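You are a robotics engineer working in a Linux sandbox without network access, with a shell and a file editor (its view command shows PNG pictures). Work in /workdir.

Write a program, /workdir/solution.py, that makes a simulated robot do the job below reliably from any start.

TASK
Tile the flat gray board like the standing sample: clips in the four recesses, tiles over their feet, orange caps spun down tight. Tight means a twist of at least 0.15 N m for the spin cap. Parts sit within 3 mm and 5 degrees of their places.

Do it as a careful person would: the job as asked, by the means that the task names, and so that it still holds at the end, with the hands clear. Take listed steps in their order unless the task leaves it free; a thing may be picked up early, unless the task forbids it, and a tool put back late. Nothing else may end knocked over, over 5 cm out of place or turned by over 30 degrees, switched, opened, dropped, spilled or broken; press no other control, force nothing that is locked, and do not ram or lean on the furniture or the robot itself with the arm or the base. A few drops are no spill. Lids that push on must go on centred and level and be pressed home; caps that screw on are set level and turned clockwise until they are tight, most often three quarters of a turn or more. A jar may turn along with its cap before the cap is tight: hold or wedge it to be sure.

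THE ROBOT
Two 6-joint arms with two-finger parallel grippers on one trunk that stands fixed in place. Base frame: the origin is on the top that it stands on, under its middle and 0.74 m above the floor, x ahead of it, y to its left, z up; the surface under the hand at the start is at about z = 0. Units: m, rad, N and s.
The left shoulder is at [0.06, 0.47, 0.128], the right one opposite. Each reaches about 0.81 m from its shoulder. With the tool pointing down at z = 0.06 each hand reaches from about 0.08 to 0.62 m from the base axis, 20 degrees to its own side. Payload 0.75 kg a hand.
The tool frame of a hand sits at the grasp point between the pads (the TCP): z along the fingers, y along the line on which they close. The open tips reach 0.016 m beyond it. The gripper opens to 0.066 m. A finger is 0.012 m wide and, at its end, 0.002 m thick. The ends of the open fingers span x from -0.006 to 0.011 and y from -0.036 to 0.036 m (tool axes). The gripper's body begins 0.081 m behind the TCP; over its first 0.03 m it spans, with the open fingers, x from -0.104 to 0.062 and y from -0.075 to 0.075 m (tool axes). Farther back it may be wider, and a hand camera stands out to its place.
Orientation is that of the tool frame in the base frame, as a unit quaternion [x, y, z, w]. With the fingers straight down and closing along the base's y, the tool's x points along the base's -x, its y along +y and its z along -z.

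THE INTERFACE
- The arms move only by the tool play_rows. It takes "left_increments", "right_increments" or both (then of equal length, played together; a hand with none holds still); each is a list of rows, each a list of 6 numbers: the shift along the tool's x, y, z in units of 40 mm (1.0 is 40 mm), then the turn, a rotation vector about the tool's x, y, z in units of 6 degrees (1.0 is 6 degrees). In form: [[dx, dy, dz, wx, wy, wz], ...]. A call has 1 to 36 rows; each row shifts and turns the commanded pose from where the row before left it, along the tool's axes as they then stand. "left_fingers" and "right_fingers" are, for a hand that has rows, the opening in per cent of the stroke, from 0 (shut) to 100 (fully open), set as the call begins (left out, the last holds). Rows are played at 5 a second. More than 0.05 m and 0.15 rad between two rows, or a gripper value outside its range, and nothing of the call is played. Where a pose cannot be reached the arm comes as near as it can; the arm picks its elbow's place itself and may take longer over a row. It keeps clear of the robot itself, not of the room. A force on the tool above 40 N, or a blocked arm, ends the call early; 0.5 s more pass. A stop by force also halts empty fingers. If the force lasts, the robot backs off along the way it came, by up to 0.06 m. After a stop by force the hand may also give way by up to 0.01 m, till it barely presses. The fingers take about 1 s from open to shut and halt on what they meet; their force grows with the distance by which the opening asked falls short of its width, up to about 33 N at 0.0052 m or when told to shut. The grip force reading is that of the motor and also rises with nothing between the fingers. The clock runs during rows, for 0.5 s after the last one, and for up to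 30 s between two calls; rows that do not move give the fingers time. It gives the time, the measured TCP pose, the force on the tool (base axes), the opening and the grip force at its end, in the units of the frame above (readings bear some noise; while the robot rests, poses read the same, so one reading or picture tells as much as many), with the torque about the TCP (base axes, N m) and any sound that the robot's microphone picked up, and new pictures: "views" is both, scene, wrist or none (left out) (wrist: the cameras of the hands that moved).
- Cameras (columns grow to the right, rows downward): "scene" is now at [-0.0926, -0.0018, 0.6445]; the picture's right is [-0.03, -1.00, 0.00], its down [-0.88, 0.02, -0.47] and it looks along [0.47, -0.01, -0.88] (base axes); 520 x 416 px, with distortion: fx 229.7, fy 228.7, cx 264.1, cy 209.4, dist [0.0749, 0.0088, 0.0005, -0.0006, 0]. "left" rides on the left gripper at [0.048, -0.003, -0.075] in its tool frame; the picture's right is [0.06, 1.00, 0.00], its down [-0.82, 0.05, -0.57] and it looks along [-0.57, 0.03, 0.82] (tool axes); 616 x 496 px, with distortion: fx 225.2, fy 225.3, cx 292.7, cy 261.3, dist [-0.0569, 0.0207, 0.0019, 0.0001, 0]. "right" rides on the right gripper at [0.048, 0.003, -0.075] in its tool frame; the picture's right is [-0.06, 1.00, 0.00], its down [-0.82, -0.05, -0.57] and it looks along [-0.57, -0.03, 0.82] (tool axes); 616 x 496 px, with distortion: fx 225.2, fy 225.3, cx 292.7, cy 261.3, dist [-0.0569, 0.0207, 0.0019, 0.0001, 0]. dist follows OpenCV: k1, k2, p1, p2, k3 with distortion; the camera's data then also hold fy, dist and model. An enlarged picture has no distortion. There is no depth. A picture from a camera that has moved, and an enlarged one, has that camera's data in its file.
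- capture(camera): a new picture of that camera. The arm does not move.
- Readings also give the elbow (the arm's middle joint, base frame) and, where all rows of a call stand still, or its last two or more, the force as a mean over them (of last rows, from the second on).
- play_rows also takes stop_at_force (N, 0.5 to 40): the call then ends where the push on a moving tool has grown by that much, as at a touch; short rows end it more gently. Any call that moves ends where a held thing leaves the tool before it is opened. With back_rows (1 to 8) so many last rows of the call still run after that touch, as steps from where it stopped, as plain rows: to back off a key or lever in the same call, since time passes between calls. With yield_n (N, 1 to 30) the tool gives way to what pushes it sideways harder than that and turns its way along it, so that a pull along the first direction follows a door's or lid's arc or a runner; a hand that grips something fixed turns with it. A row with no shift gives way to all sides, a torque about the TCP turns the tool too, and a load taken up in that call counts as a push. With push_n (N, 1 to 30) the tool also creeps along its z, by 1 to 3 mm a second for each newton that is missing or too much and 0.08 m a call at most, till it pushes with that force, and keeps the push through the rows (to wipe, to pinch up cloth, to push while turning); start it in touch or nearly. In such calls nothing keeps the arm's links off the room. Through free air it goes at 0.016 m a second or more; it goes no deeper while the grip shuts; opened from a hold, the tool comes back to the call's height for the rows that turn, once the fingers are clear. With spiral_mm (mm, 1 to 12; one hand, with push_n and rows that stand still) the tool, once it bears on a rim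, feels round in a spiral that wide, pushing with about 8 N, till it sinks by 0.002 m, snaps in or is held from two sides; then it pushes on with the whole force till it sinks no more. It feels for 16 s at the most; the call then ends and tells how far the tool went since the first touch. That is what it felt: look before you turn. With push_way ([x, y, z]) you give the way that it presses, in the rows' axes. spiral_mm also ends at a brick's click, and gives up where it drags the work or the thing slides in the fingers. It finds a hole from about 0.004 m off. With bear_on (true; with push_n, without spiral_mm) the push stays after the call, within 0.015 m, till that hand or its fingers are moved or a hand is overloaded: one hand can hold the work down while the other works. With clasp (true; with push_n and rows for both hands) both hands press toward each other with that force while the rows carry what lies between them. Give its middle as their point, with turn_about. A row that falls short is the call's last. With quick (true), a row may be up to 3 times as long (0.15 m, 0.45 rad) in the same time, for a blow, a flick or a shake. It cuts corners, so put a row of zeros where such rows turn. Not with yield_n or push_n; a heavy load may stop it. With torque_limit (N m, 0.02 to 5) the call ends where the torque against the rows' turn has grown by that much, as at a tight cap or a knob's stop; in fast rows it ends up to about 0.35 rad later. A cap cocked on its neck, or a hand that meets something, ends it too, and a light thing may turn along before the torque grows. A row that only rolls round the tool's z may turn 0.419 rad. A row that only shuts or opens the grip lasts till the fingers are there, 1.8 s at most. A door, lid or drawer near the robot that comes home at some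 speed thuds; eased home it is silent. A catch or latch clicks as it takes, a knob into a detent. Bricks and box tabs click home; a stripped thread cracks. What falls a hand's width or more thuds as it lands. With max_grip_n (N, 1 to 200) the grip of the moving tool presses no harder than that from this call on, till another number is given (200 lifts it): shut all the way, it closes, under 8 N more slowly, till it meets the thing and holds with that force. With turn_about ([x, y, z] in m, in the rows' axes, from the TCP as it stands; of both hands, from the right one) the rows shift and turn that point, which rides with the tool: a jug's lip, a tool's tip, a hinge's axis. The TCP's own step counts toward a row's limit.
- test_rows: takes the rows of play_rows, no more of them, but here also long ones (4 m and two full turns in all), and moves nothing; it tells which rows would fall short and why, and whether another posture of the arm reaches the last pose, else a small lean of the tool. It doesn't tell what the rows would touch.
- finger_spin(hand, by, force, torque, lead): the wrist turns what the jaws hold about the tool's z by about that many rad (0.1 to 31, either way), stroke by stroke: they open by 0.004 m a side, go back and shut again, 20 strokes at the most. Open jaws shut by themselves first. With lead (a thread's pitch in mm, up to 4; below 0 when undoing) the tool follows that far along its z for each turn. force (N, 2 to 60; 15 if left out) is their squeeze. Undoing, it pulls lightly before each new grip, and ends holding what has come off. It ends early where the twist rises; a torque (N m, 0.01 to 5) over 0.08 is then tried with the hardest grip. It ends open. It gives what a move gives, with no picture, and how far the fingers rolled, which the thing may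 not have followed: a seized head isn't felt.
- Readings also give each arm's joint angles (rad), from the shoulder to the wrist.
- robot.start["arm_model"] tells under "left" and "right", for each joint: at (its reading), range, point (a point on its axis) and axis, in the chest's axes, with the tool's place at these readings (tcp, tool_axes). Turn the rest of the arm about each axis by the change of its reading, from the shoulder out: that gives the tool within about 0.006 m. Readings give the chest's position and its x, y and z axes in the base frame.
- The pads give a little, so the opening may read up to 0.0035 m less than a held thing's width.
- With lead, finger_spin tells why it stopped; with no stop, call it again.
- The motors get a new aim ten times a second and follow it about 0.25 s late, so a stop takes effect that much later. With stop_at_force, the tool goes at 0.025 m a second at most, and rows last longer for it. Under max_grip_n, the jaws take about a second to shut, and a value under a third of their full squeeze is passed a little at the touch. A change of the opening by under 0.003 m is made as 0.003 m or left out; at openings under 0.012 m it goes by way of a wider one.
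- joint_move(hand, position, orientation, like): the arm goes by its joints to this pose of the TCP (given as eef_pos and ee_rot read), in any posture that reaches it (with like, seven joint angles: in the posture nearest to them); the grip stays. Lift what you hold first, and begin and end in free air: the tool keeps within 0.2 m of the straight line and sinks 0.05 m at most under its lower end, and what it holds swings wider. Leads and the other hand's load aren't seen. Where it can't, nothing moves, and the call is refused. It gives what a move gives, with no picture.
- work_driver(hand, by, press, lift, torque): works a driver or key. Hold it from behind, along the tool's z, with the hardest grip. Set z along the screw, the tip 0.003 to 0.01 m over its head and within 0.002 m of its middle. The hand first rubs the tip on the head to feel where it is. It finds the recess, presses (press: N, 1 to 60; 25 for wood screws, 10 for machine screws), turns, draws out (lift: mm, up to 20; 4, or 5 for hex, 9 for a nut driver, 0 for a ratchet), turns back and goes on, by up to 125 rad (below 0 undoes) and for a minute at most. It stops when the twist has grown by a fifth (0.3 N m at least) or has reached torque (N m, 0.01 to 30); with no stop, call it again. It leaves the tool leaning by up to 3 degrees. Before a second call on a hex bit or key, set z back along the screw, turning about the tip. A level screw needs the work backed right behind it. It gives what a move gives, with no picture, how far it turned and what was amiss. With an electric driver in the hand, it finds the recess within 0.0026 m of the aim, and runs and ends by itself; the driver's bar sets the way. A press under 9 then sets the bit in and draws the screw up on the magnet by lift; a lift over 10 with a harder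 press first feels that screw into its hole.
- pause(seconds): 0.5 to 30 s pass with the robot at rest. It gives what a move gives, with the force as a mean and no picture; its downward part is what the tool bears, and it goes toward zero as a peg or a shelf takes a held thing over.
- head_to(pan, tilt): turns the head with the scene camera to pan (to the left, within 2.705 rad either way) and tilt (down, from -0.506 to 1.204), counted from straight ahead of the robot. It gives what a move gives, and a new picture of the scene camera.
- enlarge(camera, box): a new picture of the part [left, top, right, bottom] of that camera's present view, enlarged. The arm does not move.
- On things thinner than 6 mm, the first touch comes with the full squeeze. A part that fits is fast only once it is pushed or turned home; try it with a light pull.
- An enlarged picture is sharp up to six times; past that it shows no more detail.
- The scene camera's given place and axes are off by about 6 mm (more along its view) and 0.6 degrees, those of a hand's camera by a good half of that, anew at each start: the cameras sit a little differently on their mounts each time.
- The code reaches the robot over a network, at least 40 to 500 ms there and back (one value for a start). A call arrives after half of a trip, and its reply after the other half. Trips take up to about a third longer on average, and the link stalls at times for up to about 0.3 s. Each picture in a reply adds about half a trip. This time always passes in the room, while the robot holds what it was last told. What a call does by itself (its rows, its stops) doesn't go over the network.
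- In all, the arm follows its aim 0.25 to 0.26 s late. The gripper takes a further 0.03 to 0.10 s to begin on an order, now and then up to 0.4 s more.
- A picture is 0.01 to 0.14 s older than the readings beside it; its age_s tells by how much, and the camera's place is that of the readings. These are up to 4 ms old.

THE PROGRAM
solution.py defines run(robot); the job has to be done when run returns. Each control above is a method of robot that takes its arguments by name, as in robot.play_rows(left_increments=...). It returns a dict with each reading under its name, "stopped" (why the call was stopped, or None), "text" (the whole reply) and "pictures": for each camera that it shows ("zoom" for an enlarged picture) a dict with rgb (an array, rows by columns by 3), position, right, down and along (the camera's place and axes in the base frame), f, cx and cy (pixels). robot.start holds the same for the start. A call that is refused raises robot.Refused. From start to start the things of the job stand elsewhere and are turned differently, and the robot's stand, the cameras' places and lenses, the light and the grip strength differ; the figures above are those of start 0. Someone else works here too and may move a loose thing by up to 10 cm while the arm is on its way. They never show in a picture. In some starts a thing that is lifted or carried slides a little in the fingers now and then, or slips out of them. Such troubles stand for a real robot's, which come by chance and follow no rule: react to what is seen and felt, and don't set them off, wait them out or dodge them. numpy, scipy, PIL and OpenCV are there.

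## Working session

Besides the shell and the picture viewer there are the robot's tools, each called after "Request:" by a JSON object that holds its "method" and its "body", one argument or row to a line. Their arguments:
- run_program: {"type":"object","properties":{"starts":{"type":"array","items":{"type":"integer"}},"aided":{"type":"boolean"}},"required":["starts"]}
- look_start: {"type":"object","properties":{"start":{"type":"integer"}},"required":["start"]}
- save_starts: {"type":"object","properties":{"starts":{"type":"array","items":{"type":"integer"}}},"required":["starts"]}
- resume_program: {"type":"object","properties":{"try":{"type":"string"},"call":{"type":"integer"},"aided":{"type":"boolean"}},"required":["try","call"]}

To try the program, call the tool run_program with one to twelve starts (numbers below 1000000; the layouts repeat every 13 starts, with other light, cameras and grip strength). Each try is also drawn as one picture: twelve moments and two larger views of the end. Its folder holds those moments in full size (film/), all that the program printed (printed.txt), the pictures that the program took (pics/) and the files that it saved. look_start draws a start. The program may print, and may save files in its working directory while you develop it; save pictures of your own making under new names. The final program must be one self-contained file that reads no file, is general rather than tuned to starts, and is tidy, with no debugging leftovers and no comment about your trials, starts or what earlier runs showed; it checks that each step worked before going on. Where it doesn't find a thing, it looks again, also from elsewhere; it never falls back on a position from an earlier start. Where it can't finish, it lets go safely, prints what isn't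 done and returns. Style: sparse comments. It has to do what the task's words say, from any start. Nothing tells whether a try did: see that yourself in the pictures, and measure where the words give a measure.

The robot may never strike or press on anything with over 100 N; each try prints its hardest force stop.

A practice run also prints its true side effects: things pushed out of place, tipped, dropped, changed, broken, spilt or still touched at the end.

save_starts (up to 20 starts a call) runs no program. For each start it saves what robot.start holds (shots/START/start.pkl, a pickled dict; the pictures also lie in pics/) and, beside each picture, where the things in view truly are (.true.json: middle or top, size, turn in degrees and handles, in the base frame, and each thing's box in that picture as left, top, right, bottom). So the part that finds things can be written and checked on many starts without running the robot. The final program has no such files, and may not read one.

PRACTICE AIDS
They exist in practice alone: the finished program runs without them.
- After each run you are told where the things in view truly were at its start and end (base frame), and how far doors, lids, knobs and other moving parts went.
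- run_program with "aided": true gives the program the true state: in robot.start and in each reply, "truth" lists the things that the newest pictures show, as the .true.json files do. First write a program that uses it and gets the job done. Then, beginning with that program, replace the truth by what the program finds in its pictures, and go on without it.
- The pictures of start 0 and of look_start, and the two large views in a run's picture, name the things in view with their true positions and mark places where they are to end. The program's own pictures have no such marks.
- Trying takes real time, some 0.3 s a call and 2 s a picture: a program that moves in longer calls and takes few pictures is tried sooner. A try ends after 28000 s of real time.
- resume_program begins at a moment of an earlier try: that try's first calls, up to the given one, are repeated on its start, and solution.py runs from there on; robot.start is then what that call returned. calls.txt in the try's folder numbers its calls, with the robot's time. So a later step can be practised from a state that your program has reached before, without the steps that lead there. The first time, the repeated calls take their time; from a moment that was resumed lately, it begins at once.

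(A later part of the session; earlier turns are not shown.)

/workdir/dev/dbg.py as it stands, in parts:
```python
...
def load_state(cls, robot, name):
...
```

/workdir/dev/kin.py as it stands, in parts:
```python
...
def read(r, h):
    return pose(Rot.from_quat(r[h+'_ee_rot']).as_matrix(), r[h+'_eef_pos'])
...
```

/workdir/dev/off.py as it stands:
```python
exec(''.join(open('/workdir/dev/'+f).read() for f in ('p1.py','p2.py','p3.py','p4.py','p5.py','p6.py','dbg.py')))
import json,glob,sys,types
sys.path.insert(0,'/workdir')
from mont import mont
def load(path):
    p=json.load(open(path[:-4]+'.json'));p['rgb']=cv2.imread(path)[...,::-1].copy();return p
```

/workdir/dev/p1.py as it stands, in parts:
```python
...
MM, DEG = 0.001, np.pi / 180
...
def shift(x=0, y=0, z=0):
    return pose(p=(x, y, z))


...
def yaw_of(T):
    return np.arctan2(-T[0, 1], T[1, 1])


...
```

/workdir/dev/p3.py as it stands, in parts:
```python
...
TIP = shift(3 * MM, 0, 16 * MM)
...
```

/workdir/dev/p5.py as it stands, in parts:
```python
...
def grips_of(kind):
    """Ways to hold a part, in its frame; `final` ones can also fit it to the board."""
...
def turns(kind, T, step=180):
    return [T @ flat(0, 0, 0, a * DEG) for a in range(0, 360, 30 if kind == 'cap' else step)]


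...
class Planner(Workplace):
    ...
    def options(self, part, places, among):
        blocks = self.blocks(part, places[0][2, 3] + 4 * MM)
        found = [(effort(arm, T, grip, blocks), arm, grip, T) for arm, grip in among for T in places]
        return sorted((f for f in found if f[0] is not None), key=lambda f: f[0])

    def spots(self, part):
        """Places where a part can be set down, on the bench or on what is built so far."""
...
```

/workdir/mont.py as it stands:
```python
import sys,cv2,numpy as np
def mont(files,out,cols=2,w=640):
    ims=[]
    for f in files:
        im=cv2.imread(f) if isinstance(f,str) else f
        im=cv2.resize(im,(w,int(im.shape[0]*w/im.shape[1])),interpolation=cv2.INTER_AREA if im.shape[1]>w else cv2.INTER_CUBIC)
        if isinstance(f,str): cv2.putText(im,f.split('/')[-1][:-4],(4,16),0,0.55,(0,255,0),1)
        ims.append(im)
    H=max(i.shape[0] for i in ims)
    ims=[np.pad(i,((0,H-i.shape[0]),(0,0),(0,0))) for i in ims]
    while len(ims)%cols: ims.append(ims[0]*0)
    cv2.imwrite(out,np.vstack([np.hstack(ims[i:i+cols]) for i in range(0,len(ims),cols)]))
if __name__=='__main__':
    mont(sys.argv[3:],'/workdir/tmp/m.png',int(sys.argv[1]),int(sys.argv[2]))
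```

```bash
cd /workdir && grep '!!' runs/018_start1/log.txt | cut -c1-220 | awk 'NR<4 || /force/' | head; python3 - <<'E'
import pickle,numpy as np
np.set_printoptions(precision=1,suppress=True,linewidth=200)
out=pickle.load(open('/workdir/runs/018_start1/out.pkl','rb'))
for m,R in out: print(m,' | '.join('%4.1f %4.1f %4.1f'%tuple(r[:3]) for r in R),' tilt %.1f'%abs(R[2:,3:5]).max())
E
```

```text
    !! c133 play_rows None ['right hand out of reach, approached as far as the arm can: row 5 (row 5: joint 6 at its end (1 is at the shoulder); short by 0.004 m and 0.105 rad)', "right joints allow a turn about the tool
    !! c134 play_rows None ['right hand out of reach, approached as far as the arm can: row 1 (row 1: joint 6 at its end (1 is at the shoulder); short by 0.005 m and 0.105 rad)', "right joints allow a turn about the tool
    !! c135 play_rows None ['right hand out of reach, approached as far as the arm can: row 1 (row 1: joint 6 at its end (1 is at the shoulder); short by 0.005 m and 0.105 rad)', "right joints allow a turn about the tool
    !! c260 play_rows stopped in row 2 (right hand): the force on the tool passed its limit at 46 N (the readings are from after the stop); the commanded pose is now the measured one ['right hand out of reach, approached
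A  0.2  1.8  2.7 |  0.4  0.4  0.2 | -0.3 -0.9 -1.3 | -0.4 -0.5 -4.2 | -0.6 -0.4 -4.1 | -0.6 -2.0 -2.4 |  0.2 -0.7  0.7  tilt 0.4
B  0.8  2.5  4.5 |  0.2  0.6  1.1 |  0.4 -0.3  0.8 | -1.5 -1.0  0.7 |  0.7  0.5  0.6 |  0.5 -1.3  1.0 |  0.9 -0.1  1.1  tilt 0.7
C  1.7  2.1  4.4 |  0.2  0.5 -0.1 | -0.3 -0.2 -1.5 | -0.7 -0.9 -3.7 | -0.8 -1.0 -1.0 | -0.3 -0.0  1.8 | -0.0  1.3  1.7  tilt 0.3
D -0.0 -0.3  0.2 | -0.5 -0.6 -1.0 |  0.1  0.2 -2.9 | -0.0  0.2  0.5 | -0.0  0.2  0.5 |  0.1  0.2  0.5 |  0.4  0.2  2.3  tilt 0.1
E -0.3 -0.5  1.1 | -0.2  0.7 -0.7 | -0.3  0.4 -0.9 | -0.8 -1.0 -0.8 | -0.8 -0.1 -0.7 | -0.5  0.8  1.2 | -0.3  1.0  1.1  tilt 0.3
A  0.6  0.9  1.0 |  0.9  0.4 -0.6 |  0.1 -0.2 -1.8 | -0.2 -0.6 -2.5 | -1.3 -0.5 -2.6 | -1.5 -0.6 -2.5 | -1.7 -0.1 -1.9  tilt 0.3
B  0.9  0.8  2.4 |  0.2  0.1 -1.0 |  0.1  0.1 -1.2 | -0.4 -1.1 -2.6 | -1.0 -1.4 -2.4 | -0.3 -0.3  0.8 | -0.6  0.5  1.3  tilt 0.4
C  0.8 -0.1  1.1 | -0.9 -0.9  0.8 | -0.0  0.3 -1.2 | -0.1  0.3 -1.3 | -0.1  0.3 -1.4 | -0.1  0.3 -1.4 | -0.2  0.3 -1.4  tilt 0.4
D  0.6  1.2  1.2 | -0.3  0.2  0.0 | -0.1 -0.2 -0.1 |  0.0 -0.3  0.0 | -0.1 -0.5 -0.2 |  0.1 -0.3 -0.3 |  0.1 -0.3 -0.4  tilt 0.3
E  0.4 -0.4  1.2 | -1.2 -0.1  0.4 | -0.1  0.0  0.3 | -0.3  0.1  0.3 | -0.4  0.2  0.3 | -0.3 -1.0 -0.0 |  0.2 -0.1  0.3  tilt 0.3
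A  4.5 -21.3  8.7 | -3.1 -12.0 11.8 | -4.2 -7.9  7.2 | -2.3 -0.1  3.4 |  0.3  5.0  1.2 |  1.6  6.9  2.7 |  0.7  6.8  1.0  tilt 1.6
B  2.1  3.0 -2.8 |  2.5  1.8 -2.4 |  2.8  1.6 -2.0 |  4.2  1.0 -0.9 |  5.8  1.6 -1.7 |  6.7 -0.7 -1.2 |  6.8 -0.6 -0.9  tilt 3.0
C  9.7 -2.7 -0.1 | 10.2 -2.8  0.3 | 10.9 -3.2  0.5 | 11.6 -3.6  0.8 | 12.2 -3.8  1.0 | 14.1 -4.5  1.1 | 14.3 -4.2  1.2  tilt 5.4
D 15.5 -5.7  0.1 | 16.5 -6.2 -0.5 | 17.0 -6.6 -0.3 | 18.6 -7.3 -0.0 | 18.3 -8.6 -2.1 | 18.7 -8.8 -1.9 | 20.4 -11.0 -1.3  tilt 8.2
E 22.0 -13.0 -3.0 | 22.4 -13.9 -3.2 | 22.3 -13.9 -3.0 | 22.8 -14.1 -2.7 | 23.2 -14.2 -2.6 | 24.0 -15.1 -2.3 | 24.1 -15.2 -2.1  tilt 10.3
A -0.8 -1.0 -1.1 |  0.5  1.0 -1.9 |  0.7  0.5 -2.2 | -0.9 -0.9 -2.1 | -0.8 -0.8 -2.0 |  0.8 -1.4 -2.0 |  1.0 -1.4 -1.8  tilt 0.6
B -0.2  0.9  1.2 |  0.4  1.4  0.6 |  0.4  0.5 -0.2 | -0.7 -0.4 -0.3 | -0.7 -0.5 -0.4 | -0.5 -0.3 -0.4 | -0.5 -0.3 -0.5  tilt 0.4
C -0.2  0.7  1.1 | -0.5  0.0 -0.4 | -0.5  0.0 -0.5 | -0.6 -0.1 -0.6 | -0.6 -0.1 -0.6 | -0.6 -0.1 -0.6 | -0.6 -0.1 -0.6  tilt 0.1
D -0.5  0.5 -0.6 |  1.1 -1.0 -1.0 |  0.3 -0.4 -1.1 |  0.2 -0.6 -1.1 | -1.0 -1.4 -1.3 | -0.6  1.3 -1.0 |  1.3  1.4 -1.2  tilt 0.6
E -0.4 -0.2  1.2 | -0.3 -0.6  0.8 |  0.3 -0.8  0.7 |  1.0 -0.4  1.0 |  0.8 -0.2  1.0 |  0.7 -0.1  1.0 |  0.6  0.1  1.0  tilt 0.5
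A -14.3 -70.8  5.7 | -21.5 -63.1 -13.0 | -29.6 -55.2 -24.8 | -29.0 -53.5 -33.0 | -28.4 -53.2 -32.9 | -27.3 -51.1 -32.5 | -25.5 -47.5 -32.5  tilt 14.0
B -22.9 -37.9 -31.3 | -22.7 -37.8 -31.2 | -22.6 -37.6 -31.0 | -22.6 -37.6 -31.0 | -22.5 -37.6 -30.6 | -22.5 -37.6 -30.6 | -22.4 -37.5 -30.6  tilt 12.2
C -16.7 -26.0 -28.6 | -16.5 -25.6 -28.6 | -16.3 -25.4 -28.4 | -16.3 -25.4 -28.4 | -16.2 -25.4 -28.2 | -16.1 -25.1 -27.9 | -16.0 -25.2 -27.9  tilt 15.1
D -8.2 -14.9 -27.1 | -7.9 -14.6 -27.0 | -7.8 -14.5 -26.8 | -7.6 -14.8 -26.7 | -7.5 -14.9 -26.5 | -7.3 -14.8 -26.3 | -7.3 -14.8 -26.3  tilt 17.0
E -5.5 -12.8 -24.8 | -5.5 -12.8 -24.8 | -5.5 -12.9 -24.8 | -5.5 -12.9 -24.8 | -5.5 -12.9 -24.8 | -5.5 -12.9 -24.8 | -5.5 -12.9 -24.8  tilt 17.4
A  1.9  2.3  4.5 | -1.2 -0.9 -2.3 | -0.2  0.2 -2.4 |  1.6 -0.6 -3.5 |  1.1 -1.0 -4.8 | -0.2 -2.2 -2.6 |  0.7  0.4  3.4  tilt 0.5
B  0.7 -0.3  0.1 |  0.4 -0.7 -0.3 |  0.1 -0.5 -1.1 | -1.5 -0.5 -1.2 | -0.1  1.0 -1.5 | -0.3 -0.4  0.1 |  1.0 -0.8  0.6  tilt 0.4
C  0.1  0.0  2.2 | -0.5 -0.8 -2.5 | -0.7 -0.4  0.0 |  0.4  0.9 -1.0 | -0.0 -1.3 -0.3 |  0.5 -0.8 -0.1 |  0.8  0.5 -0.1  tilt 0.6
D -0.4 -0.1  0.8 | -0.7 -0.8 -0.3 | -0.3 -0.6  1.2 |  0.2  0.2  1.3 |  0.3  1.0  0.6 |  0.1  0.0 -0.9 | -0.3 -1.1 -2.9  tilt 0.4
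E -0.4 -0.7 -1.5 |  0.5 -1.1 -0.6 |  1.2  0.4 -0.7 |  0.5 -1.1 -1.4 |  0.7  0.2 -1.5 |  0.7  0.2 -1.6 | -0.1 -1.4 -0.7  tilt 0.7
A  0.5 -0.9  0.2 |  0.5 -0.9  0.0 |  0.5 -0.6 -2.8 |  0.5 -0.6 -3.0 | -0.1 -2.0 -2.9 |  0.4 -0.4  1.3 |  0.9  0.9  1.3  tilt 0.4
B  2.4 -1.4  1.6 | -0.1 -0.7  1.3 |  0.1  0.7 -0.4 | -0.4  0.8 -0.5 | -0.3 -0.0 -0.2 | -0.3 -0.0 -0.3 | -0.3 -0.1 -0.4  tilt 0.5
C  1.9 -0.4  1.1 |  0.2  0.4  0.8 |  0.1  0.3  0.6 | -0.0  0.2  0.5 | -0.1 -0.1  0.2 | -0.3 -0.4 -0.1 | -0.3 -0.4 -0.1  tilt 0.2
D  0.9 -0.4  1.5 |  0.3 -0.2  0.0 |  0.1  0.1 -0.1 | -0.0  0.1 -0.3 | -0.1 -0.0 -0.4 | -0.3  0.1 -0.4 | -1.1  0.3 -0.4  tilt 0.5
E  2.2  1.4  3.0 | -0.7 -0.9 -1.8 | -1.2 -1.3 -1.6 | -0.0 -0.4 -0.4 |  0.1  0.1  0.1 | -0.1  0.3  0.5 |  0.2  0.9  1.0  tilt 0.5
A  1.1  0.7  1.6 |  0.3 -0.4 -0.9 | -0.9  0.3 -1.5 | -1.0  0.2 -1.6 | -1.2 -0.1 -1.7 | -1.0 -0.4 -1.0 |  0.2 -1.3 -1.1  tilt 0.3
B  1.8 -1.1  0.7 |  0.2 -1.8 -0.1 | -0.0 -1.0 -0.1 | -0.0 -0.8 -0.1 |  1.1  0.6 -0.0 |  1.2  0.9 -0.3 | -0.6  0.2 -0.3  tilt 0.7
C  1.1 -1.0  0.6 | -0.2 -1.1  0.1 | -0.3 -0.5  0.1 |  0.6  0.9 -0.2 |  0.6  0.6 -0.6 |  0.1 -1.7 -0.9 | -0.3 -1.4 -0.9  tilt 0.7
D  0.7 -1.1 -1.5 |  0.6 -0.4 -1.6 | -0.1 -1.6 -0.5 | -1.0 -0.6 -0.5 | -0.4 -0.4 -0.3 |  0.3  1.3 -0.0 |  0.9  1.9  0.1  tilt 0.5
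E  0.2 -0.2  1.9 |  0.1  0.1  0.1 | -0.1 -0.6 -1.3 | -0.1 -0.6 -1.4 |  0.7 -0.3 -2.5 | -0.2 -1.9 -2.2 | -0.0 -0.3  0.5  tilt 0.3
```

```bash
cd /workdir && ls runs/017_start9/state*; cat > tmp/t11.py <<'E'
exec(open('/workdir/dev/off.py').read())
class R: pass
f=sorted(glob.glob('runs/017_start9/state*.pkl'),key=lambda s:int(s.split('state')[-1][:-4]))[-1]
w=load_state(Job,R(),f)
goal=shift(.072,0,.016)
for p in w.parts:
    if p.kind=='white':
        pairs=[(a,g) for a in w.arms for g in grips_of('white')]
        d=lambda o:[(a.hand[0],round(np.arcsin(g.T[1,2])/DEG),round((g.T@TIP)[1,3]*1e3),round(yaw_of(g.T)/DEG),round(c,1)) for c,a,g,T in o][:10]
        print(p.T[:2,3],yaw_of(p.T)/DEG,'takes',d(w.options(p,[p.T],pairs)))
        print('puts',d(w.options(p,turns('white',goal),pairs)))
        print(len(list(w.spots(p))))
for a in w.arms: print(a.shoulder[:3,3], a.errors[:3]*1e3, a.errors[6:12]/DEG)
E
python3 tmp/t11.py; cat tmp/t10.py
```

```text
runs/017_start9/state131.pkl
runs/017_start9/state160.pkl
runs/017_start9/state200.pkl
runs/017_start9/state242.pkl
runs/017_start9/state43.pkl
runs/017_start9/state62.pkl
runs/017_start9/state83.pkl
[0.12 0.36] 21.11609723734496 takes [('l', 0, 0, -90, np.float64(0.1)), ('l', 0, 0, 90, np.float64(0.5)), ('l', 7, 0, -90, np.float64(0.7)), ('l', -7, 0, -90, np.float64(0.7)), ('l', 0, -18, -90, np.float64(0.8)), ('l', 0, 18, -90, np.float64(0.9)), ('l', -7, 0, 90, np.float64(1.0)), ('l', 7, 0, 90, np.float64(1.1)), ('l', 0, 18, 90, np.float64(1.2)), ('l', 0, -18, 90, np.float64(1.2))]
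puts []
216
[-0.19  0.29] 103.26500762942561 takes [('l', 0, 0, -90, np.float64(0.2)), ('l', 0, 0, 90, np.float64(0.3)), ('l', 7, 0, -90, np.float64(0.7)), ('l', -7, 0, -90, np.float64(0.8)), ('l', -7, 0, 90, np.float64(0.8)), ('l', 0, -18, -90, np.float64(0.9)), ('l', 0, 18, -90, np.float64(0.9)), ('l', 7, 0, 90, np.float64(1.0)), ('l', 0, 18, 90, np.float64(1.0)), ('l', 0, -18, 90, np.float64(1.1))]
puts []
406
[-0.26  0.47  0.13] [-13.24  -4.59  -1.27] [-0.33  0.45 -0.24  1.02 -2.96 -2.86]
[-0.26 -0.47  0.13] [-11.68  -2.26  -1.44] [-0.09  0.44 -0.21 -0.34 -2.22 -2.38]
exec(open('dev/off.py').read())
def world(s,cls=Planner):
    d=pickle.load(open(f'shots/{s}/start.pkl','rb'));d['truth']=json.load(open(f'shots/{s}/pics/000_scene.true.json'))['things']
    r=types.SimpleNamespace(start=d);B=board_truth(r);w=cls(r);w.adopt(shift(*-B))
    w.parts=[Part(k,flat(*(c-B)[:2],0,yaw)) for k,c,yaw,t in truth_parts(d['truth'])]
    for a in w.arms:
        a.q=a.joints_for(a.shoulder@flat(0,0,0,.15*SIDE[a.hand])@shift(.25,0,.09)@DOWN)
    return w,B
def desc(p):
    c,a,g,T=p;return '%s c%.1f y%.0f ln%.0f op%.0f'%(a.hand[0],c,(g.T@TIP)[1,3]*1000,np.degrees(np.arccos(-g.T[2,2])),g.opening*1000)
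if __name__=='__main__':
  for s in map(int,sys.argv[1:]):
    w,B=world(s);t0=time.time();print('layout',s,B)
    steps=[('clip',flat(x,y,.013)) for x,y in sorted(RECESSES,key=lambda r:-r[1])]+[('red',flat(0,.061,.016)),('yellow',flat(0,-.061,.016)),('white',flat(.072,0,.016)),('white',flat(-.072,0,.016))]+[('cap',flat(x,y,.057)) for x,y in sorted(RECESSES,key=lambda r:-r[1])]
    for kind,goal in steps:
        out=''
        for hop in range(3):
            for relays in (False,True):
                ps=[(w.plan(p,goal,relays),p) for p in w.parts if p.kind==kind and not p.done];ps=[p for p in ps if p[0]]
                if ps: break
            if not ps: out+=' NONE';break
            plan,p=min(ps,key=lambda p:p[0][0]);c,arm,g,T=plan
            ok=''
            arm.opening=g.opening
            for k,(place) in enumerate((p.T,T)):
                H=hover(place,g.T);r=route(arm,H,w.blocks());ok+=' NOROUTE' if r is None else ' %d'%len(r);arm.q=arm.joints_for(H)
                p.in_hand=inv(g.T);arm.held=p;arm.opening=0.058 if kind in TILE_LENGTH else 0.01
            p.in_hand=arm.held=None
            out+=' (%d,%d) %s%s ->'%(*(p.T[:2,3]+B[:2])*1000,desc(plan),ok);p.T=T
            if not relays:
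                p.done=True
                if kind=='cap': p.T=up(T,-.031)
                if kind=='white': p.T=shift(-.01*np.sign(T[0,3]))@T
                break
        print('  ',kind,out)
    print('   %.0fs'%(time.time()-t0))
```

```bash
cd /workdir && ls runs/014_start1/pics | tail -30 | tr '\n' ' '; python3 mont.py 3 520 runs/014_start1/v002.jpg runs/014_start1/v005.jpg runs/014_start1/v006.jpg runs/014_start1/v008.jpg runs/014_start1/v011.jpg $(ls runs/016_start1/pics/*right.png | tail -3 | head -1)
```

```text
348_zoom.json 348_zoom.png 352_zoom.json 352_zoom.png 354_zoom.json 354_zoom.png 363_zoom.json 363_zoom.png 366_zoom.json 366_zoom.png 367_zoom.json 367_zoom.png 372_zoom.json 372_zoom.png 378_zoom.json 378_zoom.png 382_zoom.json 382_zoom.png 385_zoom.json 385_zoom.png 387_zoom.json 387_zoom.png 392_zoom.json 392_zoom.png 395_right.json 395_right.png 398_right.json 398_right.png 401_right.json 401_right.png 
```

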